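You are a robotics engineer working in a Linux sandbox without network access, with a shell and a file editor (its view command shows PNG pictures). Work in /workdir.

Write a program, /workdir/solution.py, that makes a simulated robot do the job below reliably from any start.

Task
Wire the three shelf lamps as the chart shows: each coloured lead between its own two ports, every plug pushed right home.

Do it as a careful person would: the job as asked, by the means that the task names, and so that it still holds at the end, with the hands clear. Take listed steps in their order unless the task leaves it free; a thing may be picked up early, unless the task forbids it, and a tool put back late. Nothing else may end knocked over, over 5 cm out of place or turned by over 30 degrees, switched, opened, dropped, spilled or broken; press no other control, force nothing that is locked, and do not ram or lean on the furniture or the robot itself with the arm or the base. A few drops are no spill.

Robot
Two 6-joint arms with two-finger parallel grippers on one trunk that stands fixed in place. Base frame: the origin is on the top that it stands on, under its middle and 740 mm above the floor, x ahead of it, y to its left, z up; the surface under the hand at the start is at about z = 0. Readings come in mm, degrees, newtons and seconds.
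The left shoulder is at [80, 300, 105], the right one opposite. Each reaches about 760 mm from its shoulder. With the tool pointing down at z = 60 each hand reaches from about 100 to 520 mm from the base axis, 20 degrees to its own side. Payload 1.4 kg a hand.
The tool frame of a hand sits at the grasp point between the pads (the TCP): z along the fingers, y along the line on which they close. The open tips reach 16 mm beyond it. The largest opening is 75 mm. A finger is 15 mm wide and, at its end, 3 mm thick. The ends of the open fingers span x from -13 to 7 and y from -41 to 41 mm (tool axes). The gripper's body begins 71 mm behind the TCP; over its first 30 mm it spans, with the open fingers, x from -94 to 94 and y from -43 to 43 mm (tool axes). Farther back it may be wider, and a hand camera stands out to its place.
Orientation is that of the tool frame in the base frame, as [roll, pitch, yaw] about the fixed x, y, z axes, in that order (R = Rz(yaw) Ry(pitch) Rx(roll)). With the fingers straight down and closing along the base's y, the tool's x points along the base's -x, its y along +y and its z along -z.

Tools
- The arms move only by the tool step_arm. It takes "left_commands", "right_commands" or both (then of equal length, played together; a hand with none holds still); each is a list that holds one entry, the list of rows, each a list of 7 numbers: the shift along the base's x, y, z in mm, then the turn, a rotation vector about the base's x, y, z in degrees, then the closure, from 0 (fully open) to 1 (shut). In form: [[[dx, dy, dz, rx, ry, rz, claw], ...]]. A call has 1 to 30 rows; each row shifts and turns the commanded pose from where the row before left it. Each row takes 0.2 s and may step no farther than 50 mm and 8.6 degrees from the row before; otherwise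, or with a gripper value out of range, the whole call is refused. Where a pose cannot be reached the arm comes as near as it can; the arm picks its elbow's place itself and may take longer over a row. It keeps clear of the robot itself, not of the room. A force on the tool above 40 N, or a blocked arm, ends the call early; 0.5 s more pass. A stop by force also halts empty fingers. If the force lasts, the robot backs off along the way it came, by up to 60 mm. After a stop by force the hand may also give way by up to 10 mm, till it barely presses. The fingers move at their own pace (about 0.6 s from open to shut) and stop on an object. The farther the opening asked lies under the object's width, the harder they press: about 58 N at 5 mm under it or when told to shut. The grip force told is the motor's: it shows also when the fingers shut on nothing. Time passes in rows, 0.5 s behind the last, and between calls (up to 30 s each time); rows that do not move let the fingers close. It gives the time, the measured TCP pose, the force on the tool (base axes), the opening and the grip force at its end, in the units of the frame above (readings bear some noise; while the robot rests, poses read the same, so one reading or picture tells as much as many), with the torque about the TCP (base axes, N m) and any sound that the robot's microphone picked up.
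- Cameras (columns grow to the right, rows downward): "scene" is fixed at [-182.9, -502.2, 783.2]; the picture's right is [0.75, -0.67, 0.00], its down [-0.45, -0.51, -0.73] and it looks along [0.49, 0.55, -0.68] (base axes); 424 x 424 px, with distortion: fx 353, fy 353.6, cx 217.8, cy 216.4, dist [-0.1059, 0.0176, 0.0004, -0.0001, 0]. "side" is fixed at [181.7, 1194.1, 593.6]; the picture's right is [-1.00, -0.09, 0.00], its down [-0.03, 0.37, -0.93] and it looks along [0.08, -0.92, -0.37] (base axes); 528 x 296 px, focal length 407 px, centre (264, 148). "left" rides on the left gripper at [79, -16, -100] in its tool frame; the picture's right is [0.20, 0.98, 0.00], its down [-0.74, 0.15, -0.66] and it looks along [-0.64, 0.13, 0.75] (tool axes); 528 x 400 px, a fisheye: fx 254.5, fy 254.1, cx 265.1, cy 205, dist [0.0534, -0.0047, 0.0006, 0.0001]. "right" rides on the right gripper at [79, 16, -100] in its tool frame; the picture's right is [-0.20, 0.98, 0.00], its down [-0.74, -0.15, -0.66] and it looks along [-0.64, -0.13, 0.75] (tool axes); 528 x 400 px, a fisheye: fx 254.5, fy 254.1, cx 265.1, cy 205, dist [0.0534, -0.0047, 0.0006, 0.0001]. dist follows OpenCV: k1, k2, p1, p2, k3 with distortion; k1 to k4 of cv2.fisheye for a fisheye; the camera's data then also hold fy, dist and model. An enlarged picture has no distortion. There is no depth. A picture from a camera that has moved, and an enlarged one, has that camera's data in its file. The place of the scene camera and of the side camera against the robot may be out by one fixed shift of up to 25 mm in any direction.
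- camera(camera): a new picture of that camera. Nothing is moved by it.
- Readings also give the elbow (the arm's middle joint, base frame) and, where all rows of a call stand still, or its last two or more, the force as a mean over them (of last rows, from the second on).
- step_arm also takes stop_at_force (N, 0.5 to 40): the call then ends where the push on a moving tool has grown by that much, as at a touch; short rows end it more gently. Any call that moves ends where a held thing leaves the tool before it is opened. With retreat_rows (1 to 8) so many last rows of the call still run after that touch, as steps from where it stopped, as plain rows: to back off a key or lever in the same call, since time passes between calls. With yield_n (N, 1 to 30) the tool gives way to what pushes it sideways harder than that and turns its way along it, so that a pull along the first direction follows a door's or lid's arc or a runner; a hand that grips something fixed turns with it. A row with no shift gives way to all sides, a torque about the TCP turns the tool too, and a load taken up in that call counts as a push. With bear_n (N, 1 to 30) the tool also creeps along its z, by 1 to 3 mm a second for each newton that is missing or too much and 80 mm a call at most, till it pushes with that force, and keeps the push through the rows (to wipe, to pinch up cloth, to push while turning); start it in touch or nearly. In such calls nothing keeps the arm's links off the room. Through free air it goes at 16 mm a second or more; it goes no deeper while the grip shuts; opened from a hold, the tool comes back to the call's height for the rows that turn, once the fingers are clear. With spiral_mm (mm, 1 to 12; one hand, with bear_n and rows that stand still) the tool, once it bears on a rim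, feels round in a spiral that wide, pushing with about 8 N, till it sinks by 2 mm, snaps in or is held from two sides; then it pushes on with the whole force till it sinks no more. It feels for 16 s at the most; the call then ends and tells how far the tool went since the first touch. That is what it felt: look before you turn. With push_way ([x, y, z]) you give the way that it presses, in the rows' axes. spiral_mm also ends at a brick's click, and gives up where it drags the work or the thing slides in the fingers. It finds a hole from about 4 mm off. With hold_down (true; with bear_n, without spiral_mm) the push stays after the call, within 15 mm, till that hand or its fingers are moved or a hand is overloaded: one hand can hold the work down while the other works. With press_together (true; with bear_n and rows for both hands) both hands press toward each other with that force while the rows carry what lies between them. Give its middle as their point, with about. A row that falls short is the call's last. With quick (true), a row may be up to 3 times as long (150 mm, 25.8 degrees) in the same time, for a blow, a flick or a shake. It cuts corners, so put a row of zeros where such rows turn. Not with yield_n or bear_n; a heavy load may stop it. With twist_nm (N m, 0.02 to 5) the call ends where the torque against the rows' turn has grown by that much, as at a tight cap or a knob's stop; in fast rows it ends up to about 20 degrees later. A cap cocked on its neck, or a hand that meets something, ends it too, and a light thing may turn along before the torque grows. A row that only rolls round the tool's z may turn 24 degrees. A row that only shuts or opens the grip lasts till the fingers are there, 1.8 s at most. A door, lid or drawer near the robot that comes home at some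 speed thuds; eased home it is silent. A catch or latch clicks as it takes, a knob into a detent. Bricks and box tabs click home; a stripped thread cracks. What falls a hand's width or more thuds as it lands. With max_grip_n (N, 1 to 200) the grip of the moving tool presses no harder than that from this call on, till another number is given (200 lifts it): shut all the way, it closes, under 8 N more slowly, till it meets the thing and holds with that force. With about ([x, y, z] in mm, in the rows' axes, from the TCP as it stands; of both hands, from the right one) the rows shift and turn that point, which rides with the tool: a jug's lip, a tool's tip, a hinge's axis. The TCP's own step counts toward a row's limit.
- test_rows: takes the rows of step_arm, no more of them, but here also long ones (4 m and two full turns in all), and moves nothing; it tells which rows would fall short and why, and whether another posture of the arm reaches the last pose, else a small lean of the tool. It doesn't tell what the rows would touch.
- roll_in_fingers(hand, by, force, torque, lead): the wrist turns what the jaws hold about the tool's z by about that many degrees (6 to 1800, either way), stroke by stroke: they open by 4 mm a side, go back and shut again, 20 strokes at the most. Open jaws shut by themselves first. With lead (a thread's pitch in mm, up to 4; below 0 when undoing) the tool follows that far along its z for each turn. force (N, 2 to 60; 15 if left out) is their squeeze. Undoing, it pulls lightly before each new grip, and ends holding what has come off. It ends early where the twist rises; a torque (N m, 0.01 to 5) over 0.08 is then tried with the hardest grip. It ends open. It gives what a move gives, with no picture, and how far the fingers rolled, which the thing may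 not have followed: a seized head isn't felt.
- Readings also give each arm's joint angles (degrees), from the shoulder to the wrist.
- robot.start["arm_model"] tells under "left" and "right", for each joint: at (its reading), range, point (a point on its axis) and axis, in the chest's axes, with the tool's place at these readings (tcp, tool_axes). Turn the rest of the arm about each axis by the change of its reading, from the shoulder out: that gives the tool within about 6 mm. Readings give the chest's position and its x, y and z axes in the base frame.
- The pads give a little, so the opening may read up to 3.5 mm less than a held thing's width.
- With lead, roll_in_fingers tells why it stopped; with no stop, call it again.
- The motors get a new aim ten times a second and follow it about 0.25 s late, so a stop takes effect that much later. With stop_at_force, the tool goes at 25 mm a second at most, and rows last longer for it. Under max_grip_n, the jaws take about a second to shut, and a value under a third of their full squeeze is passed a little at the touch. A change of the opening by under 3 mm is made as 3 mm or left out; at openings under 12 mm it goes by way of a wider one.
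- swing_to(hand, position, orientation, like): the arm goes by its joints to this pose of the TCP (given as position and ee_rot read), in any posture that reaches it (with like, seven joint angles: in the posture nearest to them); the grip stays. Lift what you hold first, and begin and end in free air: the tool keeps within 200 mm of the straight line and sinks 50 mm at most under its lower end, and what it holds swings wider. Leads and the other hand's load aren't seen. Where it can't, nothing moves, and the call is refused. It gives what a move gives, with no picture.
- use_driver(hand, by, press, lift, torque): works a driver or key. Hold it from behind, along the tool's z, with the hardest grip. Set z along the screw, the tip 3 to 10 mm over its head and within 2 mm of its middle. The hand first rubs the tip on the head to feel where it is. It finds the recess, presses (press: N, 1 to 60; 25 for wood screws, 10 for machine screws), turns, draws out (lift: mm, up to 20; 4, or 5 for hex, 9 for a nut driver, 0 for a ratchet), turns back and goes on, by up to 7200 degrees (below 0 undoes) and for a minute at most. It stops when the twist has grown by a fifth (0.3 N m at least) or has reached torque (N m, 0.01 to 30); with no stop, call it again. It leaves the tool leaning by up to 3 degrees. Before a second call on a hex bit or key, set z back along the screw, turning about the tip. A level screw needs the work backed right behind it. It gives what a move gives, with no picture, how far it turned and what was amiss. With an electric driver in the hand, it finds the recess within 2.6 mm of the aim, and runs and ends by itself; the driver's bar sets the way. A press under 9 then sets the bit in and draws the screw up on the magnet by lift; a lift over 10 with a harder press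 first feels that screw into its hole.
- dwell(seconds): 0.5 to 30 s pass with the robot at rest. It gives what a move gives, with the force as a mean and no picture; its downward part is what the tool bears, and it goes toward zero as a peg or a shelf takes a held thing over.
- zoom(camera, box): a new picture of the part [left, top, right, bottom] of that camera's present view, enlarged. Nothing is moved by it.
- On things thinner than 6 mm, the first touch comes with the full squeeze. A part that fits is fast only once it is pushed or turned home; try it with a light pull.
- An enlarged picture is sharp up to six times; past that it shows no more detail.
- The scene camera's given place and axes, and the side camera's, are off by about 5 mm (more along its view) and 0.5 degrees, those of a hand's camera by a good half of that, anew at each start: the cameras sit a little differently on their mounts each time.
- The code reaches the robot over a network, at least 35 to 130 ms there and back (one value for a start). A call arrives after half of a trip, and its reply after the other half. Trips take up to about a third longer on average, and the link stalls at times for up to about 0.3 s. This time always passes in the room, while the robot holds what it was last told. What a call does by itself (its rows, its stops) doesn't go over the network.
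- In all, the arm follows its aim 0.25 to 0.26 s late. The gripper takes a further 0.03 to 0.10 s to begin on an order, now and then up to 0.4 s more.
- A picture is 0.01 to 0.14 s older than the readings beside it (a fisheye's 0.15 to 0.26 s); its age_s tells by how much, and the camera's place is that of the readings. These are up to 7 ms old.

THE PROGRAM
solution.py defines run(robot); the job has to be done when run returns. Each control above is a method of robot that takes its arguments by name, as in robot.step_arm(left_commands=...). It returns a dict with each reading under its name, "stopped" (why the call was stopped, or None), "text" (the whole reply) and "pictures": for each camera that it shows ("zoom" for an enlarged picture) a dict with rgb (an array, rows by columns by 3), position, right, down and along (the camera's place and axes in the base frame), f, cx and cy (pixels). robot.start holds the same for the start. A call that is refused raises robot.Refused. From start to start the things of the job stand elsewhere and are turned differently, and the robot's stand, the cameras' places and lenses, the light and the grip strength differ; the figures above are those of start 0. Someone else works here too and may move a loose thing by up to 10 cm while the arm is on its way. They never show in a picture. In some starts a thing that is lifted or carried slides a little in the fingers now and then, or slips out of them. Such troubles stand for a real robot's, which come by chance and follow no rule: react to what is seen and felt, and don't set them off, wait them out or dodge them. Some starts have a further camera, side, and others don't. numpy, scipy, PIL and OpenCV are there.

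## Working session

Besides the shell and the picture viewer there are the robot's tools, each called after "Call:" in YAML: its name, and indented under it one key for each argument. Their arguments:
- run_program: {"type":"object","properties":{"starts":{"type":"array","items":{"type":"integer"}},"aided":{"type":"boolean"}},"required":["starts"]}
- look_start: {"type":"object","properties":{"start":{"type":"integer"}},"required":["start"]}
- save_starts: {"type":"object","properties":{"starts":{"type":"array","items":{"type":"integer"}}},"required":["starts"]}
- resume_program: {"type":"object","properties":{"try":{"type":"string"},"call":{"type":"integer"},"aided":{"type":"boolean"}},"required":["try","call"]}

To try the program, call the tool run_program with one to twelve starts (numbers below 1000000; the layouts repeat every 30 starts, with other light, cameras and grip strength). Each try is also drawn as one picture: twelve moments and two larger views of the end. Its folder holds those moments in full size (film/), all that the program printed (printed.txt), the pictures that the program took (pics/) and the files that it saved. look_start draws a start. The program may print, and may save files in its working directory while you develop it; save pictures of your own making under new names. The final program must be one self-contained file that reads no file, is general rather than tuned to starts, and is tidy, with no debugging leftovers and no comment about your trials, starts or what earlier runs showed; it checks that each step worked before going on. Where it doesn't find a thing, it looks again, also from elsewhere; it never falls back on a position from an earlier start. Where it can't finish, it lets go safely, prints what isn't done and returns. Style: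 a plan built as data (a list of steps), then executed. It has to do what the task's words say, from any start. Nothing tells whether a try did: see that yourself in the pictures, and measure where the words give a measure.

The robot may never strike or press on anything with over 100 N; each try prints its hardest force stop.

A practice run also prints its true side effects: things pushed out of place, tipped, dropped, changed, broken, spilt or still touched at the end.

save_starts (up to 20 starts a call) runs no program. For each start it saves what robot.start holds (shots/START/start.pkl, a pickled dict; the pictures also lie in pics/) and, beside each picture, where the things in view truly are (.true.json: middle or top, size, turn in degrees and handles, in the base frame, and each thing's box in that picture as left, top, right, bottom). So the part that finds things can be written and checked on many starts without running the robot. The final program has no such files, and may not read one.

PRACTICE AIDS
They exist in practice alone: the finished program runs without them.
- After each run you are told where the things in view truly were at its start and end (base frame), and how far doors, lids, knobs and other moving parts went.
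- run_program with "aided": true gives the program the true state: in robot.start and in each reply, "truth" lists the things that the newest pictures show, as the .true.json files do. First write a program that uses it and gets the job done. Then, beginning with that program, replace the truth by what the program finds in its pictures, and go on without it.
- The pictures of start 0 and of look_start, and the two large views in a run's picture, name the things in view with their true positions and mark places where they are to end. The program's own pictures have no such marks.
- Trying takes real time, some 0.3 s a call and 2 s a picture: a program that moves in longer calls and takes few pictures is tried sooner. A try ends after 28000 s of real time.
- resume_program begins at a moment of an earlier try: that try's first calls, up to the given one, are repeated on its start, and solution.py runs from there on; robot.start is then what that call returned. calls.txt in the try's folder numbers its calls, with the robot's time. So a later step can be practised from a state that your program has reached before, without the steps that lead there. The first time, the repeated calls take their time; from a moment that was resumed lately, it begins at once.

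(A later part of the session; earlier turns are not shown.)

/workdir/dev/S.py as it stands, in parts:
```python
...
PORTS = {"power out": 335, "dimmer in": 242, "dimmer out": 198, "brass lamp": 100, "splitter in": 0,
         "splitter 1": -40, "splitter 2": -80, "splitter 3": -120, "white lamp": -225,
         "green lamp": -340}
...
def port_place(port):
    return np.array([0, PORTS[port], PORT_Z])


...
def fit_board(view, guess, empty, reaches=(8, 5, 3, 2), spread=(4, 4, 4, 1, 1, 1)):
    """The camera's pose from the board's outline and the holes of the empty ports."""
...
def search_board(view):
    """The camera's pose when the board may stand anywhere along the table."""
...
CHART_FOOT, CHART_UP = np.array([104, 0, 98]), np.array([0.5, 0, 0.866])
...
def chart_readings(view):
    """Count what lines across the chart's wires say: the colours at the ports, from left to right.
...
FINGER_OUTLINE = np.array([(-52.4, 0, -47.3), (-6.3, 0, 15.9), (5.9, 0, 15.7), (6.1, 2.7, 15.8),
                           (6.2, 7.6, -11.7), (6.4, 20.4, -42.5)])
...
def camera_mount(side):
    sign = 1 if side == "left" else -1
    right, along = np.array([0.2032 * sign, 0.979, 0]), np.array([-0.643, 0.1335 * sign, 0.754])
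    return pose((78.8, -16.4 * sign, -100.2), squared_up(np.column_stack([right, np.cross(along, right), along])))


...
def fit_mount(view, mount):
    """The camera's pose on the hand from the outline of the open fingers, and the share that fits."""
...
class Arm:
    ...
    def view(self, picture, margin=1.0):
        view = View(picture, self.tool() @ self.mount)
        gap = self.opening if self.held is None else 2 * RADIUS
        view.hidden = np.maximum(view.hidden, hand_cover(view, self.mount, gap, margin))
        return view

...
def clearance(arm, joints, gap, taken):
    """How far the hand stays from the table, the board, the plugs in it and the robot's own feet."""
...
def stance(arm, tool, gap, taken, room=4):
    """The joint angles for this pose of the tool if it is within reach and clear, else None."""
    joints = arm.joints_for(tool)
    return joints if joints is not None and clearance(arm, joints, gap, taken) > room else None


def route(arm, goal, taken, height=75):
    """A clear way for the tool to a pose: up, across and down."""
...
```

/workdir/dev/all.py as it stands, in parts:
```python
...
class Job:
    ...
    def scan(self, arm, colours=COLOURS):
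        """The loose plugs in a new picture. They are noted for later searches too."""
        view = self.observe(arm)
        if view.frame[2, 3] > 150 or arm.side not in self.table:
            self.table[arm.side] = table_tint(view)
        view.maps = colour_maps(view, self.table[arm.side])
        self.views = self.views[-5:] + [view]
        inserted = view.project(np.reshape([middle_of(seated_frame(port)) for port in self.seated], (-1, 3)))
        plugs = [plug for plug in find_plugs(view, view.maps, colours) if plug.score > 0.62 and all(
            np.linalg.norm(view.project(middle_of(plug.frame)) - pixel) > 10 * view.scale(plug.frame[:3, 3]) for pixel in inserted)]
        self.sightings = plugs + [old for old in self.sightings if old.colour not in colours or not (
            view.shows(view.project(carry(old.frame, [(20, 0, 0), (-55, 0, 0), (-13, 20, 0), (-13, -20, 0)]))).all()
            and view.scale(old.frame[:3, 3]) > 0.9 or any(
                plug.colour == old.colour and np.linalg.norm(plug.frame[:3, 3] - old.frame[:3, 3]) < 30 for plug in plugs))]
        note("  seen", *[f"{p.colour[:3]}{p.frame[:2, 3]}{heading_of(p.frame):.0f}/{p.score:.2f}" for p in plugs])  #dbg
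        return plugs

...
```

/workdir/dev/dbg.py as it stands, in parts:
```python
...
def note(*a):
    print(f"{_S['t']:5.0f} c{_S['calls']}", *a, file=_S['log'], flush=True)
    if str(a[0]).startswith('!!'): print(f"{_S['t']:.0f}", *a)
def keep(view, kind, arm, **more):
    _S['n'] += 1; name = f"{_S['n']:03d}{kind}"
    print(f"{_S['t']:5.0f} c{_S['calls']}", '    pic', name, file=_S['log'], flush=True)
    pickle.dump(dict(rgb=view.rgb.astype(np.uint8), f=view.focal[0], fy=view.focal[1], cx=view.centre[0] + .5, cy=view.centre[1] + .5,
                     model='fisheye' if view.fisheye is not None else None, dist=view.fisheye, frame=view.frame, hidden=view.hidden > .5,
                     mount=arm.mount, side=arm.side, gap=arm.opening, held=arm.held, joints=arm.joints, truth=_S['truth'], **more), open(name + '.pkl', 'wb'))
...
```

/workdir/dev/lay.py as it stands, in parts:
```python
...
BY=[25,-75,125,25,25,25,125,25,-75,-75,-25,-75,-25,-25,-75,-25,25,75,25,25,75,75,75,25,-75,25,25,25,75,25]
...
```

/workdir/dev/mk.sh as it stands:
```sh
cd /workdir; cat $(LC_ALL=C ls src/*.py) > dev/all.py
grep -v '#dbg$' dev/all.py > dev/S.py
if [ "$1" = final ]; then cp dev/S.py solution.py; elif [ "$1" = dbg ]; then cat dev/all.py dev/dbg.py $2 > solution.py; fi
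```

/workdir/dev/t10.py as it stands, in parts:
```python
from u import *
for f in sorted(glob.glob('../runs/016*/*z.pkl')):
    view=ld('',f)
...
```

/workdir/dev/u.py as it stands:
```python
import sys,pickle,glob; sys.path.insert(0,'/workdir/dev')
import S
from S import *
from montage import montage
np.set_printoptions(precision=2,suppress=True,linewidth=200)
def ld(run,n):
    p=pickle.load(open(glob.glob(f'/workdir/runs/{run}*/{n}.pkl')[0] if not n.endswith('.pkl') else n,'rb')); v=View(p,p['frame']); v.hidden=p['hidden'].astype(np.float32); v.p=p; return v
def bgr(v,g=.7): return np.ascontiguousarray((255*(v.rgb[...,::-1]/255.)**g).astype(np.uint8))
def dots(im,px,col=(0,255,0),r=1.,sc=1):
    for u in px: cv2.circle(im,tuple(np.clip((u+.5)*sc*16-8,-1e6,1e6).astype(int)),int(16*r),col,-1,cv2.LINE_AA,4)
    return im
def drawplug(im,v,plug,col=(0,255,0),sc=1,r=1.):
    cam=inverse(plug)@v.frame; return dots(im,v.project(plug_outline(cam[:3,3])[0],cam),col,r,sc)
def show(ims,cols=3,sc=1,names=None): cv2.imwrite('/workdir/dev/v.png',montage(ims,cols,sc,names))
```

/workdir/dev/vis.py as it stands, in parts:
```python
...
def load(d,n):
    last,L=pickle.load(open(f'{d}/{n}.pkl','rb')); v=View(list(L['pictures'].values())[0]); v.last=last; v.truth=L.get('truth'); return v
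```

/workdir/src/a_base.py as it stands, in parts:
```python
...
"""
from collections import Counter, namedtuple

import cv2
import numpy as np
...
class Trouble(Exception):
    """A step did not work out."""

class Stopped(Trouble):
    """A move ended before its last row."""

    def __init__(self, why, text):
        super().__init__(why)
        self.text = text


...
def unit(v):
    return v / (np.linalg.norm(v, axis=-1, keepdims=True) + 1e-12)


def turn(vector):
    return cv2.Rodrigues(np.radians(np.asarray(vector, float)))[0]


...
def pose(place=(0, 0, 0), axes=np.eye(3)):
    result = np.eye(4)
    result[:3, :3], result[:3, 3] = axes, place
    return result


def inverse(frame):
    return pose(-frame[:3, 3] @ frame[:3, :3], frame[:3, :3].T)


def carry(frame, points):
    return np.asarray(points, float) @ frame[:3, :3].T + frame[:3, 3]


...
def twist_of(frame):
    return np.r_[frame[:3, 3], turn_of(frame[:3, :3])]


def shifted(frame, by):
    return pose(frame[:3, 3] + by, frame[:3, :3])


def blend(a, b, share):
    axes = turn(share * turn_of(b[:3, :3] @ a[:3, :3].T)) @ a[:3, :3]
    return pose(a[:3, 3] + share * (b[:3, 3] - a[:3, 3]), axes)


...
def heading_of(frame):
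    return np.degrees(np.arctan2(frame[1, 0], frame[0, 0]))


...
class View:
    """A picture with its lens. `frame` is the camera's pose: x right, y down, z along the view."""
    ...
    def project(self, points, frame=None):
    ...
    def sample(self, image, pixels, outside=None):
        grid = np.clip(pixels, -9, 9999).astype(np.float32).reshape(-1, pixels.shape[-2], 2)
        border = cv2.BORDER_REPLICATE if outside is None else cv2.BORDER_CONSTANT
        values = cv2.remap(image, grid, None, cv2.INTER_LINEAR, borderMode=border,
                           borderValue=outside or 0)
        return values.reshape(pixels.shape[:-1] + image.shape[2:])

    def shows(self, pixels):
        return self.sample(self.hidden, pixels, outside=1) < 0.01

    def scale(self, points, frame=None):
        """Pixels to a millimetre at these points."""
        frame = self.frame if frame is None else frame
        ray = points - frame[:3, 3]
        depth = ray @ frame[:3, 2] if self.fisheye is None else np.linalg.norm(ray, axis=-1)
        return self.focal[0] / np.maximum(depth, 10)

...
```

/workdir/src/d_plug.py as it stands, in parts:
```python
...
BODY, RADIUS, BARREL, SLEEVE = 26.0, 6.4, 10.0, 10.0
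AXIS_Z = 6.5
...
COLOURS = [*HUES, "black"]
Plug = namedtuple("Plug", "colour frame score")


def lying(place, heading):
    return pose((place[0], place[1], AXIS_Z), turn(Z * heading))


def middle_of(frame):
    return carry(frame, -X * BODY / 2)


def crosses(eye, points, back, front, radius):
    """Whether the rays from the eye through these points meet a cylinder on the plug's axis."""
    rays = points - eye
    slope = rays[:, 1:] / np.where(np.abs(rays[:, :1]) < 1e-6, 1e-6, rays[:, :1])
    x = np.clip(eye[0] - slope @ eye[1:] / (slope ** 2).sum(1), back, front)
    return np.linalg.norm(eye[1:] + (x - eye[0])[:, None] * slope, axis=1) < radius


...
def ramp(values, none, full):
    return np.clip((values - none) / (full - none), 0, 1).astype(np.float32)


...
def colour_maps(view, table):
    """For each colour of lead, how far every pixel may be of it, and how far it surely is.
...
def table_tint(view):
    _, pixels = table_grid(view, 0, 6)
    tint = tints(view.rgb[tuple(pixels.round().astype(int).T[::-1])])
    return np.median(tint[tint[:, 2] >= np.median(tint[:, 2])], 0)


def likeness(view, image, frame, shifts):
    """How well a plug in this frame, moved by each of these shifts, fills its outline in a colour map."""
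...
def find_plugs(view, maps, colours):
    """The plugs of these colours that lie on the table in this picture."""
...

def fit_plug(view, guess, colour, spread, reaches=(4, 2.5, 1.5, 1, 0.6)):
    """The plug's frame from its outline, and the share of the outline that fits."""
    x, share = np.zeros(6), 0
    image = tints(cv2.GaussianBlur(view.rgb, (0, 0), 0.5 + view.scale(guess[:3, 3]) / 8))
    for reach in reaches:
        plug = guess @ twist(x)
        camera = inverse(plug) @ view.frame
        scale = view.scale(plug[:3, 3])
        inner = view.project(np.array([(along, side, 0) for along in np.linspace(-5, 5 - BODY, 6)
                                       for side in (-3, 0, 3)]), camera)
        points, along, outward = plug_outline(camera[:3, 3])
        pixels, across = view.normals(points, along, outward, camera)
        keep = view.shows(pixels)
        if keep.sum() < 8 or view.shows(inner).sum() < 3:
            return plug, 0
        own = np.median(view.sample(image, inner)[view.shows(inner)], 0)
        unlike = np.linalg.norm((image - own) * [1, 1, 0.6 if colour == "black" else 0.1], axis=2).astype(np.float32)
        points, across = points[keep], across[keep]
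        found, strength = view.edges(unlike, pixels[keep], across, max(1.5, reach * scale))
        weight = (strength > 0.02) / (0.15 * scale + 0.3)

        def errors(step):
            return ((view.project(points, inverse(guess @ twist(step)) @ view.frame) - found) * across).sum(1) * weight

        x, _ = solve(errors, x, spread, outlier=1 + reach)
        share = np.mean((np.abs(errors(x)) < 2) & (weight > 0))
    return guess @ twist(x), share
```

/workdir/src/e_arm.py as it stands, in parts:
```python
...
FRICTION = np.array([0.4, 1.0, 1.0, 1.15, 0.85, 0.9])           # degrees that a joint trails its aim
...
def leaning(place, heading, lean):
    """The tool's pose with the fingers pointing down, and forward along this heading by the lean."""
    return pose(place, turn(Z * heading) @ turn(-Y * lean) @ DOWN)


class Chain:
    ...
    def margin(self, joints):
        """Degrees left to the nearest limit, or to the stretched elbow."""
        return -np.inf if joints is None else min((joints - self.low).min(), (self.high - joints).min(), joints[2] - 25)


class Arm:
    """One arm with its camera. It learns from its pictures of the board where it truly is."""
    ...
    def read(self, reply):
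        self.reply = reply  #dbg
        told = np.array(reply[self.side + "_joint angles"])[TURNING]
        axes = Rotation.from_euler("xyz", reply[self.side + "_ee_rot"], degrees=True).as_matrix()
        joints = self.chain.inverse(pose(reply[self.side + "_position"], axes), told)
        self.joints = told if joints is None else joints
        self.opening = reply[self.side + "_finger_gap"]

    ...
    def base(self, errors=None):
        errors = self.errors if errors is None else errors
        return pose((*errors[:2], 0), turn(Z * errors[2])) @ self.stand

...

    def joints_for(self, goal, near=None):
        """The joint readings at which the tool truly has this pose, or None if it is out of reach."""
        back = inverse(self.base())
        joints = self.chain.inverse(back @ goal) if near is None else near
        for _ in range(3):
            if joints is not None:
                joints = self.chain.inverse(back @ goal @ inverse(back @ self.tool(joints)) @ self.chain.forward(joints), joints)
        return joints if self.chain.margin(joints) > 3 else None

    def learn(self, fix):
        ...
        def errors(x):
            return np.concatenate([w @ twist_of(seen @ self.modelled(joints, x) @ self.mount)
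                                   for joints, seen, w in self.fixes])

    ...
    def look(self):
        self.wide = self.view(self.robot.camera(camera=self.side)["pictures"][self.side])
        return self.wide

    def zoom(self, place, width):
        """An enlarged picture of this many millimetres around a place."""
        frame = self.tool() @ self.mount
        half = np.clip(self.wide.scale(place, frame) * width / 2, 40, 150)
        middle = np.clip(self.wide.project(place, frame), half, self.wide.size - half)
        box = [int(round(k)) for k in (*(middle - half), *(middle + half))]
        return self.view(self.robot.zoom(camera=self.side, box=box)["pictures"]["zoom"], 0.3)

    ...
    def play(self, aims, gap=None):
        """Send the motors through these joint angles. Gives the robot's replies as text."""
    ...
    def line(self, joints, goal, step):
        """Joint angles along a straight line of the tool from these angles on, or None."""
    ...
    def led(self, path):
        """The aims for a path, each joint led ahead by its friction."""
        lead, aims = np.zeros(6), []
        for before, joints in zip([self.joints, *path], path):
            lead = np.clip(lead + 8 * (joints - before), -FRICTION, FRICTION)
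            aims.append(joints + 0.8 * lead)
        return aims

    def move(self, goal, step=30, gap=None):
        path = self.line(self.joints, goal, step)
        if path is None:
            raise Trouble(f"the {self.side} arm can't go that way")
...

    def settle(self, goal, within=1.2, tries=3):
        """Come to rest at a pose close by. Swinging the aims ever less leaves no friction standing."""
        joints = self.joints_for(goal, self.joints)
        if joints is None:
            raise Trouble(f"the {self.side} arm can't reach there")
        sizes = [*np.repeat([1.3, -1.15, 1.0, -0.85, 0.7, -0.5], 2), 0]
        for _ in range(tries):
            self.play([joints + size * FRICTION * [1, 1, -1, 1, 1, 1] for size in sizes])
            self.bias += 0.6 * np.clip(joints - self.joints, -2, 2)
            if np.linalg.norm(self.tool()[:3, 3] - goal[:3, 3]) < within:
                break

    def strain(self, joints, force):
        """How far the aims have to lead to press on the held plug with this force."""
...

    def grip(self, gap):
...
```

View /workdir/dev/v.png

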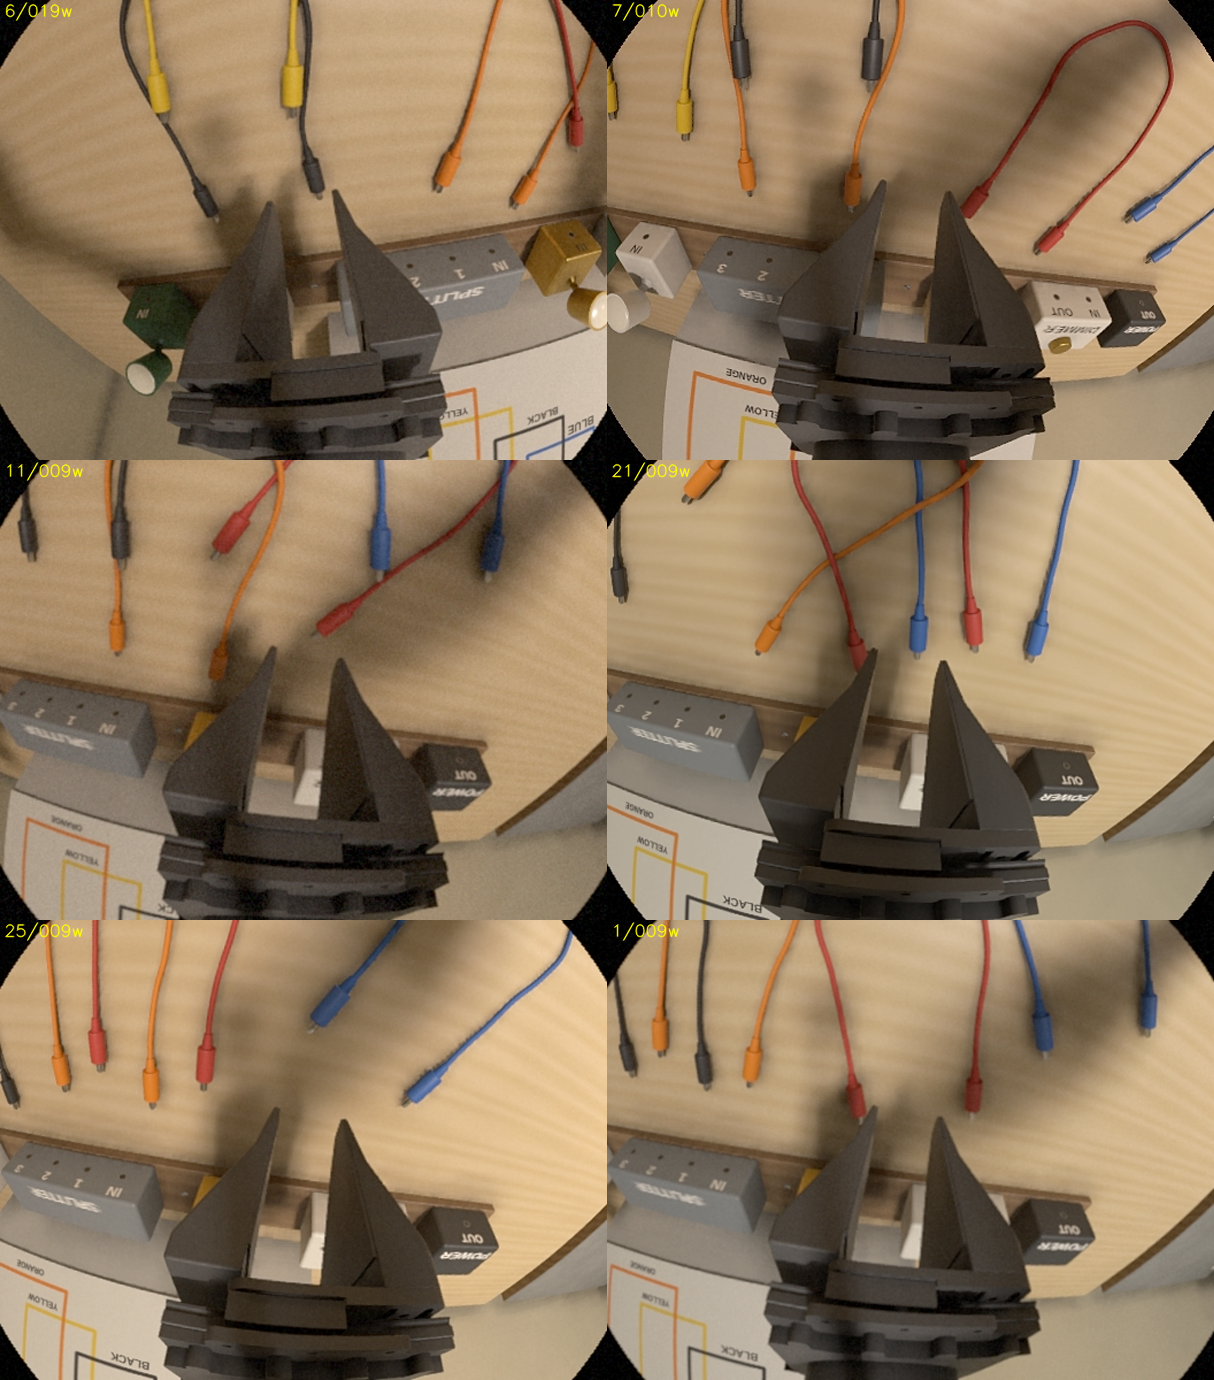

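```bash
cd /workdir; cat >> src/d_plug.py <<'E'


AROUND = np.stack(np.meshgrid(np.arange(-45, 16), np.arange(-22, 23), -2), -1)[:, :, 0].astype(float)


def cables_around(view, frame, colour):
    """Which of the places AROUND a plug, or on top of it, are taken up by something else of the leads."""
    eye, places = carry(inverse(frame), view.frame[:3, 3]), AROUND.reshape(-1, 3)
    body, tail, barrel = (crosses(eye, places, *part).reshape(AROUND.shape[:2]) for part in (
        (-BODY - 2, 2, RADIUS + 1.5), (-BODY - 30, -BODY, 6), (0, BARREL + 3, 4.5)))
    pixels, taken = view.project(carry(frame, AROUND)), np.zeros(AROUND.shape[:2], np.uint8)
    for other, image in view.maps.items():
        mask = (view.sample(image[..., 1], pixels) > 0.5) & view.shows(pixels)
        mask &= ~(body | tail | barrel) if other == colour else ~barrel if other == "black" else True
        taken |= cv2.morphologyEx(mask.astype(np.uint8), cv2.MORPH_OPEN, np.ones((3, 3), np.uint8))
    return taken > 0
E
sh dev/mk.sh; cd dev; cat > t11.py <<'E'
from u import *
ims=[]
for f in ['016_start6/019w','016_start7/010w','016_start7/019w','016_start11/009w','016_start11/010w','016_start21/009w','016_start25/020w','015_start0/060w','015_start0/044w','015_start0/070w','015_start0/075w']:
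    v=ld('','../runs/'+f+'.pkl'); v.maps=colour_maps(v,table_tint(v))
    for p in find_plugs(v,v.maps,COLOURS):
        if p.score<.62 or v.scale(p.frame[:3,3])<.95: continue
        t=cables_around(v,p.frame,p.colour)
        G=cv2.resize(AROUND,None,fx=2.5,fy=2.5); im=v.sample(bgr(v),v.project(carry(p.frame,G)))
        cv2.drawContours(im,cv2.findContours(cv2.resize(t.astype(np.uint8),im.shape[1::-1],interpolation=0),1,1)[0],-1,(0,255,0),1)
        cv2.putText(im,f'{p.score:.2f}',(0,10),0,.4,(255,255,255)); ims.append(im)
show(ims,8)
E
python3 t11.py
```

```text
(no output)
```

View /workdir/dev/v.png

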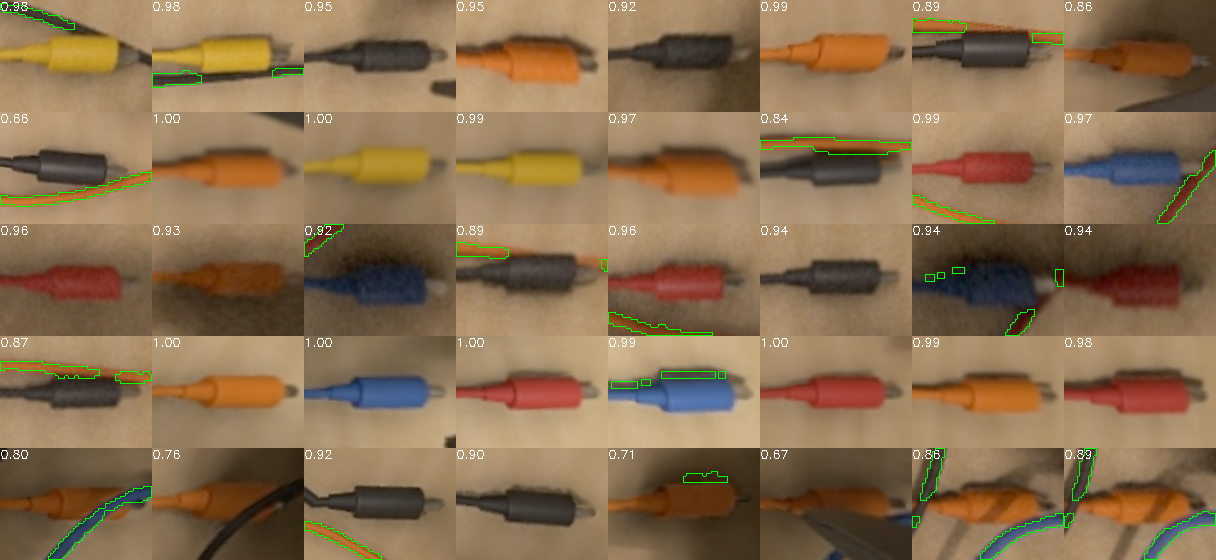

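```bash
cd /workdir; cp -r src src_v1; python3 - <<'E'
p='src/e_arm.py'; s=open(p).read()
s=s.replace('''    def settle(self, goal, within=1.2, tries=3):''','''    def settle(self, goal, within=(2.5, 2.5, 0.9), tries=3):''')
s=s.replace('''            if np.linalg.norm(self.tool()[:3, 3] - goal[:3, 3]) < within:
''','''            if (np.abs(self.tool()[:3, 3] - goal[:3, 3]) < within).all():
''')
open(p,'w').write(s)
E
cat > src/h_job.py <<'E'


# ---------------------------------------------------------------- ways to take a plug

LEAN = 35.0
OPEN = 28.0
# `along` is where the pads take the plug behind its front face, `tips` their height over the table.
Pinch = namedtuple("Pinch", "along gap tips")
Grasp = namedtuple("Grasp", "arm lean backward direct")
PINCHES = {Pinch(along, gap, tips): abs(along - 16) / 3 + 1.5 * (gap < OPEN) + 5 * (tips > 3)
           for along in (16, 19, 13, 22, 10, 7) for gap in (OPEN, 20) for tips in (2.5, 5.3)}


def pinch_costs(cables):
    """What speaks against each pinch: mostly the cables that the fingers would come down on."""
    x, y = AROUND[..., 0], np.abs(AROUND[..., 1])
    costs = {}
    for pinch, cost in PINCHES.items():
        under = cables & (np.abs(x + pinch.along + 1) < 9) & (y < pinch.gap / 2 + 4)
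        on_top = (under & (y < 4)).sum()
        costs[pinch] = cost + (under.sum() if pinch.tips < 3 or on_top else 0.02 * under.sum()) / 2
    return costs


def grasp_pose(frame, grasp, pinch):
    """The tool's pose that has the ends of its pads on a plug that lies in this frame."""
    heading = heading_of(frame) + 180 * grasp.backward
    tool = leaning((0, 0, 0), heading, grasp.lean)
    corners = carry(tool, FINGER_OUTLINE[1:3])
    lowest = corners[corners[:, 2].argmin()]
    touch = lowest + turn(Z * heading) @ X * np.sign(grasp.lean) * 2 if grasp.lean else corners.mean(0)
    place = carry(frame, -X * pinch.along) - touch
    return shifted(tool, [*place[:2], frame[2, 3] - AXIS_Z + pinch.tips - lowest[2]])


def seated_frame(port, depth=0.0):
    return pose(port_place(port) + X * depth)


def distance(a, b):
    return np.linalg.norm(a[:2] - b[:2])


# ---------------------------------------------------------------- the job

class Job:
    def __init__(self, robot):
        self.robot = robot
        self.arms = [Arm(robot, side) for side in ("left", "right")]
        self.active = None
        self.table = {}             # the table's tint in each camera
        self.wiring = {}            # port: the colour that the chart asks for
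        self.seated = set()
        self.sightings = []         # loose plugs
        self.last_seen = {}         # colour: where a loose plug was before it went out of sight
        self.failures = Counter()

    # ---- moving about

    def go(self, arm, goal, gap=None, height=75):
        """Take an arm to a pose. Only one arm is out at a time."""
        if self.active not in (None, arm):
            self.park()
        self.active = arm
        path = route(arm, goal, self.seated, height)
        arm.play(arm.led(path) + path[-1:], gap)

    def park(self):
        arm = self.active
        if arm is not None:
            self.go(arm, arm.own_side((250, 330, 125), 0, 8))
        self.active = None

    def nearest_arms(self, *places):
        def stretch(arm):
            shoulder = carry(arm.base(), arm.chain.points[0])
            return max(distance(place, shoulder) for place in places) - 80 * (arm is self.active)
        return sorted(self.arms, key=stretch)

    # ---- seeing

    def masked(self, view):
        """Leave the seated plugs out of a picture."""
        for port in self.seated:
            ends = port_place(port) - X * np.array([[3], [BODY + 6]])
            if ((ends - view.frame[:3, 3]) @ view.frame[:3, 2] > 20).all():
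                a, b = np.clip(view.project(ends), -3000, 3000).astype(int).tolist()
                cv2.line(view.hidden, a, b, 1, max(1, int(15 * view.scale(ends).max())))
        return view

    def observe(self, arm, spread=(4, 4, 4, 1, 1, 1), reaches=(8, 5, 3, 2)):
        """Take a picture, and put the arm's idea of its own place right by the board in it."""
        view = self.masked(arm.look())
        fix = fit_board(view, view.frame, [port for port in PORTS if port not in self.seated], reaches, spread)
        view.fixed = fix is not None and fix.share > 0.5
        note("  fix", fix and twist_of(inverse(view.frame) @ fix.frame), fix and round(fix.share, 2), fix and len(fix.ports))  #dbg
        if view.fixed:
            arm.learn(fix)
            view.frame = arm.tool() @ arm.mount
        keep(view, "w", arm)  #dbg
        return view

    def close_up(self, arm, place, width):
        view = arm.zoom(place, width)
        view.maps = colour_maps(view, self.table[arm.side])
        return view

    def scan(self, arm):
        """Note the loose plugs in a new picture from above. Gives the picture."""
        view = self.observe(arm)
        self.table[arm.side] = table_tint(view)
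        view.maps = colour_maps(view, self.table[arm.side])
        view.plugs = [plug for plug in find_plugs(view, view.maps, COLOURS) if plug.score > 0.62]
        for old in list(self.sightings):
            around = carry(old.frame, [(20, 0, 0), (-55, 0, 0), (-13, 20, 0), (-13, -20, 0)])
            if any(plug.colour == old.colour and distance(plug.middle, old.middle) < 30 for plug in view.plugs):
                self.sightings.remove(old)
            elif view.shows(view.project(around)).all() and view.scale(old.middle) > 0.9:
                self.sightings.remove(old)
                self.last_seen[old.colour] = old.middle
        self.sightings = view.plugs + self.sightings
        note("  seen", *[f"{p.colour[:3]}{p.frame[:2, 3]}{heading_of(p.frame):.0f}/{p.score:.2f}" for p in view.plugs])  #dbg
        return view

    def loose(self, colour):
        """The likeliest sightings of this colour, no more than there can be."""
        seated = sum(self.wiring[port] == colour for port in self.seated)
        plugs = [plug for plug in self.sightings if plug.colour == colour]
        return sorted(plugs, key=lambda plug: plug.score < 0.75)[:2 - seated]

    def look_down_on(self, spot, height=100):
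        """Bring a camera steeply over a spot of the table and scan. Gives None if none gets there."""
        for arm in self.nearest_arms(spot):
            out = spot - carry(arm.base(), arm.chain.points[0])
            bearing = np.degrees(np.arctan2(out[1], out[0]))
            for lean, ahead, heading in ((0, 25, 0), (0, -10, 0), (0, 50, bearing), (8, -10, bearing), (18, -50, bearing)):
                place = np.r_[spot[:2], height] + turn(Z * heading) @ X * ahead
                place[0] = min(place[0], -35)
                tool = leaning(place, heading, lean)
                if stance(arm, tool, 60, self.seated, 10) is not None:
                    self.go(arm, tool, 60)
                    return self.scan(arm)
        return None

    # ---- first steps

    def calibrate(self, arm):
        """Learn how the camera sits on the hand, where the board stands, and the arm's own errors."""
        self.active = self.active or arm
        if self.active is not arm:
            self.park()
        self.active = arm
        if not arm.fixes:
            start = arm.view(self.robot.start["pictures"][arm.side], 4)
            camera, start.frame = start.frame, shifted(start.frame, -450 * X)
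            fix = search_board(start)
            arm.stand = pose((*(fix.frame[:2, 3] - camera[:2, 3]), 0))
            note(arm.side, "board", arm.stand[:2, 3], round(fix.share, 2))  #dbg
            first = arm.joints, fix
        self.go(arm, arm.own_side((250, 300, 125), 0, 0))
        picture = self.robot.camera(camera=arm.side)["pictures"][arm.side]
        arm.mount, share = fit_mount(View(picture), arm.mount)
        keep(View(picture), "m", arm)  #dbg
        note(arm.side, "mount", twist_of(inverse(camera_mount(arm.side)) @ arm.mount), share)  #dbg
        now, (arm.joints, fix) = arm.joints, first
        arm.learn(fix)
        arm.joints = now
        for place, heading, lean in (((320, 240, 90), -20, 30), ((330, 110, 70), 25, 35)):
            self.go(arm, arm.own_side(place, heading, lean), 60)
            self.observe(arm, (8, 8, 8, 2, 2, 2), (14, 10, 6, 4, 3, 2))
        for place in ((270, 60, 125), (270, 310, 125)):
            self.go(arm, arm.own_side(place, 0, 3))
            self.scan(arm)
        note(arm.side, "errors", arm.errors)  #dbg

    def read_chart(self):
        readings = Counter()
        for place, heading, lean in (((360, 125, 190), -20, 80), ((370, 60, 180), -20, 85), ((380, 180, 190), -35, 85)):
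            for arm in sorted(self.arms, key=lambda arm: arm is not self.active):
                self.go(arm, arm.own_side(place, heading, lean), 75)
                arm.look()
                view = arm.zoom(CHART_FOOT + 150 * CHART_UP, 620)
                keep(view, "z", arm)  #dbg
                readings += chart_readings(view)
                note("  chart", readings.most_common(2))  #dbg
                for colours, count in readings.most_common(1):
                    if count >= 15 and count > 0.8 * readings.total():
                        self.wiring = dict(zip(PORTS, colours))
                        return
        raise Trouble("the chart could not be read")

    # ---- what to do next

    def drawback(self, port, plug):
        """What speaks against taking this plug to this port now.

        Plugs near the board go first, before seated plugs and their cables come to lie over them.
        """
        ends = [end for end, colour in self.wiring.items() if colour == plug.colour]
        low, high = sorted(PORTS[end] for end in ends)
        cost = -plug.middle[0] / 100 + distance(plug.middle, port_place(port)) / 300
        cost += 2 * self.failures[port] - 2.5 * any(end in self.seated for end in ends)
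        for other in (other for colour in COLOURS for other in self.loose(colour) if other is not plug):
            x, y, _ = other.middle
            cost += 4 * ramp(x, -105, -75) * (abs(y - PORTS[port]) < 35)
            cost += 1.2 * ramp(x, -200, -80) * (other.colour != plug.colour and low - 25 < y < high + 25)
            back, side, _ = carry(inverse(other.frame), plug.middle)
            cost += 1.0 * (other.colour != plug.colour and -200 < back < -30 and abs(side) < 25)
        return cost

    def urgency(self, port):
        return min((self.drawback(port, plug) for plug in self.loose(self.wiring[port])), default=8 + 2 * self.failures[port])

    # ---- taking a plug

    def locate(self, port):
        """A loose plug for this port, freshly seen from close above, and the cables around it."""
        colour, tried = self.wiring[port], []
        grid = [np.array([x, y, 0.]) for x in (-90, -210) for y in range(-450, 451, 180)]
        for _ in range(16):
            centre = self.last_seen.get(colour, port_place(port))
            known = [plug.middle for plug in sorted(self.loose(colour), key=lambda plug: self.drawback(port, plug))]
            spots = [spot for spot in known if all(distance(spot, old) > 15 for old in tried)] + [
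                spot for spot in sorted(grid, key=lambda spot: distance(spot, centre))
                if all(distance(spot, old) > 50 for old in tried)]
            if not spots:
                break
            tried.append(spots[0])
            view = self.look_down_on(spots[0])
            near = [plug for plug in view.plugs if plug.colour == colour and distance(plug.middle, spots[0]) < 60] if view else []
            for plug in sorted(near, key=lambda plug: distance(plug.middle, spots[0])):
                close = self.close_up(self.active, plug.middle, 90)
                frame, score = refind_plug(close, plug.frame, colour)
                cables = cables_around(close, frame, colour)
                keep(close, "t", self.active, plug=frame, guess=plug.frame, colour=colour, cables=cables, table=self.table[self.active.side])  #dbg
                note("  top", twist_of(inverse(plug.frame) @ frame), round(score, 2), cables.sum())  #dbg
                if score > 0.55:
                    plug.frame = frame
                    return plug, cables
                self.sightings.remove(plug)
        raise Hidden(f"no loose {colour} plug was found")

    def fits(self, arm, held, port):
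        """Whether this arm can put a plug that it holds like this into the port."""
        return all(stance(arm, seated_frame(port, depth) @ inverse(held), OPEN, self.seated, 2) is not None
                   for depth in (0, -30))

    def grasps(self, frame, pinch, port):
        """The ways to take a plug that lies like this, those that lead straight to the port first."""
        arms = self.nearest_arms(frame[:3, 3], port_place(port))
        direct = [Grasp(arm, lean, False, True) for arm in arms for lean in (LEAN, LEAN + 6, LEAN - 7)]
        others = [Grasp(arm, lean, backward, False) for arm in arms for lean in (20, 0, LEAN, -20, -LEAN)
                  for backward in (False, True)]
        for grasp in direct + others:
            tool = grasp_pose(frame, grasp, pinch)
            if all(stance(grasp.arm, shifted(tool, Z * up), pinch.gap, self.seated) is not None for up in (0, 45)) and (
                    not grasp.direct or self.fits(grasp.arm, inverse(tool) @ frame, port)):
                yield grasp

    def take(self, plug, grasp, pinch):
        arm, frame = grasp.arm, plug.frame
        self.go(arm, shifted(grasp_pose(frame, grasp, pinch), Z * 25), pinch.gap, 60)
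        self.observe(arm)
        view = self.close_up(arm, middle_of(frame), 70)
        seen, score = refind_plug(view, frame, plug.colour)
        keep(view, "v", arm, plug=seen, guess=frame, colour=plug.colour, table=self.table[arm.side])  #dbg
        note("  hover", twist_of(inverse(frame) @ seen), round(score, 2))  #dbg
        if score < 0.35:
            raise Trouble(f"the {plug.colour} plug is no longer there")
        frame = blend(frame, seen, 0.7) if score > 0.6 else frame
        tool = grasp_pose(frame, grasp, pinch)
        arm.move(shifted(tool, Z * 18), 8)
        arm.move(shifted(tool, Z * 2), 6)
        arm.settle(tool)
        view = arm.zoom(middle_of(frame), 55)
        closer, share = fit_plug(view, frame, plug.colour, (3, 3, 1, 0.01, 1.5, 5))
        keep(view, "g", arm, plug=closer, guess=frame, colour=plug.colour)  #dbg
        note("  down", arm.tool()[:3, 3] - tool[:3, 3], "plug", twist_of(inverse(frame) @ closer), round(share, 2))  #dbg
        held = inverse(arm.tool()) @ (closer if share > 0.5 else frame)
        along, across = unit(held[:3, 0] * [1, 0, 1]), np.sign(held[1, 1]) * Y
        arm.grip(0)
        arm.held = pose(held[:3, 3] * [1, 0, 1], np.column_stack([along, across, np.cross(along, across)]))
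        note("  shut", arm.opening)  #dbg
        if not 9 < arm.opening < 12.8:
            raise Trouble(f"the fingers did not shut on the {plug.colour} plug alone")
        self.sightings = [old for old in self.sightings if old.colour != plug.colour or distance(old.middle, plug.middle) > 25]

    def draw_out(self, arm, cables):
        """Draw the held plug back from under any cable that lies over its front."""
        x, y = AROUND[..., 0], AROUND[..., 1]
        tips = carry(inverse(arm.held), 16 * Z)[0]
        over = x[cables & (np.abs(y) < 5) & (x > tips)]
        if len(over) > 8:
            note("  draw out", BARREL + 6 - over.min())  #dbg
            back = (arm.tool() @ arm.held)[:3, 0] * [1, 1, 0] * (over.min() - BARREL - 6)
            arm.move(shifted(arm.tool(), back + Z * 2), 8)

    def measure_hold(self, arm, colour):
        """Put right how the plug sits in the fingers, where it may have slid."""
        if arm.opening < 8:
            raise Trouble(f"the {colour} plug slipped out")
        guess = arm.tool() @ arm.held
        view = arm.zoom(middle_of(guess), 50)
        frame, share = fit_plug(view, guess, colour, (2, 0.7, 2, 0.01, 3, 1.5))
        keep(view, "h", arm, plug=frame, guess=guess, colour=colour)  #dbg
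        note("  hold", twist_of(inverse(guess) @ frame), round(share, 2))  #dbg
        if share > 0.5:
            arm.held = inverse(arm.tool()) @ frame

    # ---- putting it down

    def lay_aside(self, arm, colour, port):
        """Lay the held plug on a free spot from which it can be taken straight to its port."""
        goal, here = port_place(port), (arm.tool() @ arm.held)[:3, 3]
        tied = [port_place(end) for end in self.seated if self.wiring[end] == colour]

        def cost(frame):
            middle = middle_of(frame)
            crowd = sum(ramp(distance(middle, plug.middle), 60, 25) for plug in self.sightings)
            return (0.3 * distance(middle, goal) + 0.2 * distance(middle, here) + abs(heading_of(frame)) + 150 * crowd
                    + 40 * (distance(middle, here) < 30))

        frames = [lying((x, y), heading) for x in (-110, -140, -175) for y in np.arange(-300, 301, 30) + goal[1]
                  for heading in range(-150, 181, 30) if all(distance(np.array([x, y]), end) < 290 for end in tied)]
        choice = None
        for frame in sorted(frames, key=cost)[:400]:
            tool = shifted(frame, Z * 2) @ inverse(arm.held)
            if all(stance(arm, shifted(tool, Z * up), OPEN, self.seated, 6) is not None for up in (0, 45)):
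                direct = any(grasp.direct for grasp in islice(self.grasps(frame, min(PINCHES, key=PINCHES.get), port), 1))
                choice = (frame, tool) if direct or choice is None else choice
                if direct:
                    break
        if choice is None:
            raise Trouble(f"there is no place for the {colour} plug")
        note("  lay", choice[0][:2, 3], heading_of(choice[0]))  #dbg
        self.go(arm, choice[1], height=60)
        self.let_go(arm)
        self.sightings.insert(0, Plug(colour, choice[0], 1))

    def let_go(self, arm, gap=OPEN - 4):
        arm.held = None
        arm.grip(gap)
        arm.move(shifted(arm.tool(), [-6, 0, 40]), 15)

    def drag(self, colour, spot):
        """Pull a plug that can't be taken out into the open by its own cable."""
        view = self.look_down_on(spot - 30 * X)
        if view is None:
            raise Trouble(f"the {colour} lead lies out of reach")
        pinch = Pinch(0, 20, 0.5)
        for frame in free_stretches(view, colour, spot):
            for grasp in (Grasp(arm, lean, backward, False) for arm in self.nearest_arms(frame[:3, 3])
                          for lean in (0, 20) for backward in (False, True)):
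                arm, tool = grasp.arm, grasp_pose(frame, grasp, pinch)
                away = unit(unit((frame[:3, 3] - spot) * [1, 1, 0]) - 0.7 * X) * 70
                if all(stance(arm, shifted(tool, by), OPEN, self.seated) is not None for by in (0 * Z, 45 * Z, away, away + 45 * Z)):
                    note("  drag", frame[:2, 3], heading_of(frame), away)  #dbg
                    self.go(arm, shifted(tool, Z * 20), pinch.gap, 60)
                    self.observe(arm)
                    arm.move(shifted(tool, Z * 2), 6)
                    arm.settle(tool)
                    arm.grip(0)
                    note("  shut", arm.opening)  #dbg
                    arm.move(shifted(tool, away + Z * 5), 10)
                    self.let_go(arm)
                    self.last_seen[colour] = spot + away
                    return
        raise Trouble(f"the {colour} lead has no free stretch")

    # ---- putting it in

    def line_up(self, arm, port, offset):
        """Run the plug's tip up to the hole until it gets there in line. Gives the joints and their lead."""
        goal = seated_frame(port, -BARREL - 3) @ pose(offset) @ inverse(arm.held)
        end, start = (arm.joints_for(shifted(goal, -back * X), arm.joints) for back in (0, 12))
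        if end is None or start is None:
            raise Trouble(f"the {arm.side} arm can't reach {port}")
        way = np.where(end >= start, 1.0, -1.0)
        start = end - way * np.maximum(np.abs(end - start), 0.7)
        lead = 0.8 * way * FRICTION
        for run_up in range(6):
            arm.play([start + lead - 1.6 * way * FRICTION] * 3 + list(np.linspace(start, end, 7) + lead))
            miss = carry(arm.tool() @ arm.held, X * BARREL) - port_place(port) - offset
            note("  line", miss)  #dbg
            if np.hypot(*miss[1:]) < 0.8 + 0.15 * run_up and abs(miss[0] + 3) < 2.5:
                break
            lead += (0.75 if run_up == 0 else 0.5) * (end - arm.joints)
        return end, lead

    def press(self, arm, port, offset, end, lead):
        """Press the plug straight in with a growing force. Gives whether it snapped home."""
        def depth():
            return (arm.tool() @ arm.held)[0, 3]

        home = arm.joints_for(seated_frame(port, -2) @ pose(offset) @ inverse(arm.held), end)
        text = arm.play(list(np.linspace(end, home, 8)[1:] + lead) + [
            home + lead / 2 + arm.strain(home, X * force) for force in np.linspace(1, 8, 6)])
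        note("  touch", (arm.tool() @ arm.held)[:3, 3] - port_place(port))  #dbg
        for forces in ((11, 14, 17, 20, 22, 24), (8, 14, 19, 23, 26, 28)):
            try:
                text += arm.play([home + lead / 2 + arm.strain(home, X * force) for force in forces])
                note("  push", (arm.tool() @ arm.held)[:3, 3] - port_place(port), "snap" in text)  #dbg
                arm.play([home + arm.strain(home, X * force) for force in (18, 12, 6, 2, 0)])
            except Stopped as stop:
                text += stop.text
            note("  eased", (arm.tool() @ arm.held)[:3, 3] - port_place(port), "snap" in text)  #dbg
            if "snap" in text or depth() < -7:
                break
        return "snap" in text

    def insert(self, arm, colour, port):
        offsets = ((0, 0, 0), (0, 0, 0), (0, 0, 2), (0, 0, -2), (0, 2, 0), (0, -2, 0))
        self.go(arm, seated_frame(port, -BARREL - 14) @ inverse(arm.held))
        for offset in np.array(offsets, float):
            front = seated_frame(port, -BARREL - 14) @ inverse(arm.held)
            arm.move(front, 6)
            arm.settle(front, 3, 2)
            self.observe(arm)
            self.measure_hold(arm, colour)
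            if not self.fits(arm, arm.held, port):
                raise Trouble(f"the {colour} plug has slid too far in the fingers")
            if self.press(arm, port, offset, *self.line_up(arm, port, offset)):
                self.seated.add(port)
                self.let_go(arm)
                self.observe(arm)  #dbg
                keep(arm.zoom(middle_of(seated_frame(port)), 60), "s", arm, plug=seated_frame(port), colour=colour, table=self.table[arm.side])  #dbg
                return
        raise Trouble(f"the {colour} plug did not go into {port}")

    def connect(self, port):
        """Put a plug of the chart's colour into this port."""
        colour = self.wiring[port]
        for _ in range(4):
            try:
                plug, cables = self.locate(port)
            except Hidden:
                self.drag(colour, self.last_seen.get(colour, port_place(port) - 60 * X))
                continue
            costs = pinch_costs(cables)
            pinch = sorted(costs, key=costs.get)[0]
            grasp = next(self.grasps(plug.frame, pinch, port), None)
            note("  grasp", grasp and (grasp.arm.side, grasp[1:]), pinch, round(costs[pinch], 1))  #dbg
            if grasp is None or costs[pinch] > 20 or self.failures[port] % 3 == 2:
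                if not self.failures[port]:
                    raise Trouble(f"the {colour} plug is hemmed in")
                self.drag(colour, plug.middle)
                self.failures[port] += self.failures[port] % 3 == 2
                continue
            self.take(plug, grasp, pinch)
            self.draw_out(grasp.arm, cables)
            if grasp.direct:
                return self.insert(grasp.arm, colour, port)
            self.lay_aside(grasp.arm, colour, port)
        raise Trouble(f"the {colour} plug could not be taken")

    def recover(self):
        """After trouble: lay down what is held, and lift the hand clear."""
        arm = self.active
        if arm is None:
            return
        try:
            plug = None if arm.held is None else arm.tool() @ arm.held
            if plug is not None and arm.opening > 3 and plug[2, 3] > AXIS_Z + 8:
                arm.move(shifted(arm.tool(), X * min(0, -100 - plug[0, 3])), 10)
                arm.move(shifted(arm.tool(), Z * (AXIS_Z + 3 - plug[2, 3])), 10)
        except Trouble:
            pass
        try:
            if arm.tool()[2, 3] < 70 or arm.gap < 10:
                self.let_go(arm)
        except Trouble:
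            pass


def run(robot):
    job = Job(robot)
    for arm in job.arms:
        job.calibrate(arm)
    job.read_chart()
    while True:
        todo = [port for port in PORTS if port not in job.seated and job.failures[port] < 6]
        if not todo:
            break
        port = min(todo, key=job.urgency)
        note("==", job.wiring[port], port, " ".join(f"{p[:2]}{p[-2:]}:{job.urgency(p):.1f}" for p in todo))  #dbg
        try:
            job.connect(port)
        except Trouble as trouble:
            note("!! ", trouble)  #dbg
            job.failures[port] += 1
            job.recover()
    job.park()
    print("seated", len(job.seated))
E
python3 - <<'E'
p='/workdir/src/a_base.py'; s=open(p).read()
s=s.replace('''class Stopped(Trouble):''','''class Hidden(Trouble):
    """A plug is nowhere to be seen."""


class Stopped(Trouble):''').replace("from collections import Counter, namedtuple\n","from collections import Counter, namedtuple\nfrom itertools import islice\n")
open(p,'w').write(s)
p='/workdir/src/e_arm.py'; s=open(p).read()
s=s.replace('''    def joints_for(self''','''    def own_side(self, place, heading, lean):
        """A pose that is given in the base frame for the left arm, mirrored for the right one."""
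        sign = 1 if self.side == "left" else -1
        return self.base() @ leaning(np.multiply(place, [1, sign, 1]), heading * sign, lean)

    def joints_for(self''')
open(p,'w').write(s)
p='/workdir/src/d_plug.py'; s=open(p).read()
s=s.replace('''Plug = namedtuple("Plug", "colour frame score")
''','''

class Plug:
    def __init__(self, colour, frame, score):
        self.colour, self.frame, self.score = colour, frame, score

    @property
    def middle(self):
        return middle_of(self.frame)
''')
s=s.replace('''def fit_plug(view''','''def refind_plug(view, guess, colour):
    """The frame of a lying plug that is expected close to this one, and how well it shows there."""
    shifts = np.array([(x, y, 0) for x in np.arange(-6, 6.1, 1.5) for y in np.arange(-6, 6.1, 1.5)])
    trials = []
    for angle in (0, -5, 5, -10, 10):
        frame = guess @ pose(-X * BODY / 2, turn(Z * angle)) @ pose(X * BODY / 2)
        scores = likeness(view, view.maps[colour], frame, shifts) - 0.01 * np.linalg.norm(shifts, axis=1) - 0.003 * abs(angle)
        trials.append((scores.max(), shifted(frame, shifts[scores.argmax()])))
    score, frame = max(trials, key=lambda trial: trial[0])
    better, _ = fit_plug(view, frame, colour, (2, 2, 0.01, 0.01, 0.01, 5), (1.5, 1, 0.6))
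    refit = likeness(view, view.maps[colour], better, np.zeros((1, 3)))[0]
    return better if refit > score - 0.08 else frame, max(score, refit)


def fit_plug(view''')
s+='''

def free_stretches(view, colour, spot):
    """Frames on the cable of this colour where nothing else lies close by, the nearest to a spot first."""
    x, y = np.meshgrid(spot[0] + np.arange(-160, 100), spot[1] + np.arange(-150, 150))
    pixels = view.project(np.stack([x, y, 0 * x + 2.5], -1))
    masks = {name: cv2.morphologyEx(np.uint8(view.sample(image[..., 1], pixels) > 0.5), cv2.MORPH_OPEN, np.ones((2, 2)))
             for name, image in view.maps.items()}
    own = masks.pop(colour)
    depth = cv2.distanceTransform(own, cv2.DIST_L2, 5)
    others = np.any(list(masks.values()), 0) | (depth > 4.5) | ~view.shows(pixels) | (x > -50)
    room = cv2.distanceTransform(np.uint8(~others), cv2.DIST_L2, 5)
    cost = np.hypot(x - spot[0], y - spot[1]) + 8 * np.maximum(0, 18 - room)
    cost[(depth < 1.5) | (room < 8)] = np.inf
    for _ in range(12):
        best = np.unravel_index(cost.argmin(), cost.shape)
        if np.isinf(cost[best]):
            return
        away = np.hypot(x - x[best], y - y[best])
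        points = np.column_stack([x[(away < 10) & (own > 0)], y[(away < 10) & (own > 0)]])
        sizes, axes = np.linalg.eigh(np.cov(points.T))
        cost[away < 12] = np.inf
        if sizes[1] > max(18, 5 * sizes[0]):
            yield lying(points.mean(0), np.degrees(np.arctan2(axes[1, 1], axes[0, 1])))
'''
open(p,'w').write(s)
E
sh dev/mk.sh dbg; cd dev; cat > t12.py <<'E'
from u import *
from lay import BY
for s in (1,2,7):
    class R: start=pickle.load(open(f'../shots/{s}/start.pkl','rb'))
    j=Job(R)
    for a in j.arms:
        a.stand=pose((-440.5,-BY[s],0)); out=[]
        for P in (((250,330,125),0,8),((250,300,125),0,0),((320, 240, 90), -20, 30), ((330, 110, 70), 25, 35),((270,60,125),0,3),((270,310,125),0,3),((360, 125, 190), -20, 80), ((370, 60, 180), -20, 85), ((380, 180, 190), -35, 85)):
            q=a.joints_for(a.own_side(*P)); out.append(q is not None and (round(a.chain.margin(q)),round(clearance(a,q,75,{}))))
        print(s,out)
v=ld('','../runs/015_start0/075w.pkl'); v.maps=colour_maps(v,table_tint(v))
print([(f[:2,3],round(heading_of(f))) for f in free_stretches(v,'orange',np.array([-50.,4,6]))])
E
python3 t12.py
```

```text
1 [(17, 6), (12, 23), (45, 46), (40, 63), (12, 98), (15, 36), (27, 71), (28, 76), (22, 68)]
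1 [(18, 6), (12, 23), (45, 46), (40, 63), (12, 98), (15, 36), (27, 71), (28, 76), (22, 68)]
2 [(18, 6), (12, 23), (45, 46), (40, 63), (12, 98), (15, 36), (27, 71), (28, 76), (22, 65)]
2 [(18, 6), (12, 23), (45, 46), (40, 63), (12, 98), (15, 36), (27, 71), (28, 70), (22, 65)]
7 [(18, 6), (12, 23), (45, 46), (40, 63), (12, 98), (15, 36), (27, 71), (28, 70), (22, 68)]
7 [(18, 6), (12, 23), (45, 46), (40, 63), (12, 98), (15, 36), (27, 71), (28, 76), (22, 65)]
[(array([-98.94,  -1.07]), -171), (array([-110.42,   -2.73]), -172), (array([-122.43,   -4.28]), -174), (array([-88.07,   0.6 ]), -170), (array([-139.23,   -5.75]), -173), (array([ -67.02, -129.88]), 180), (array([ -78.97, -130.02]), -180)]
```

```bash
cd /workdir; sed -i 's/(250, 330, 125), 0, 8/(265, 330, 125), 0, 8/' src/h_job.py; sh dev/mk.sh dbg; cat > dev/lg.sh <<'E'
# lg.sh RUN_start [pattern]: short log
for d in /workdir/runs/$1; do echo "#### $(basename $d)"; grep -v ' pic ' $d/log.txt | grep -v ' fix \[.*\] 0\.[6-9]' | grep -v "~ [lr] \[.*\] $" | grep -Ev "${2:-ZZZ}" | sed 's/  */ /g; s/\[ /[/g' | cut -c1-170; done
E
```

```text
(no output)
```

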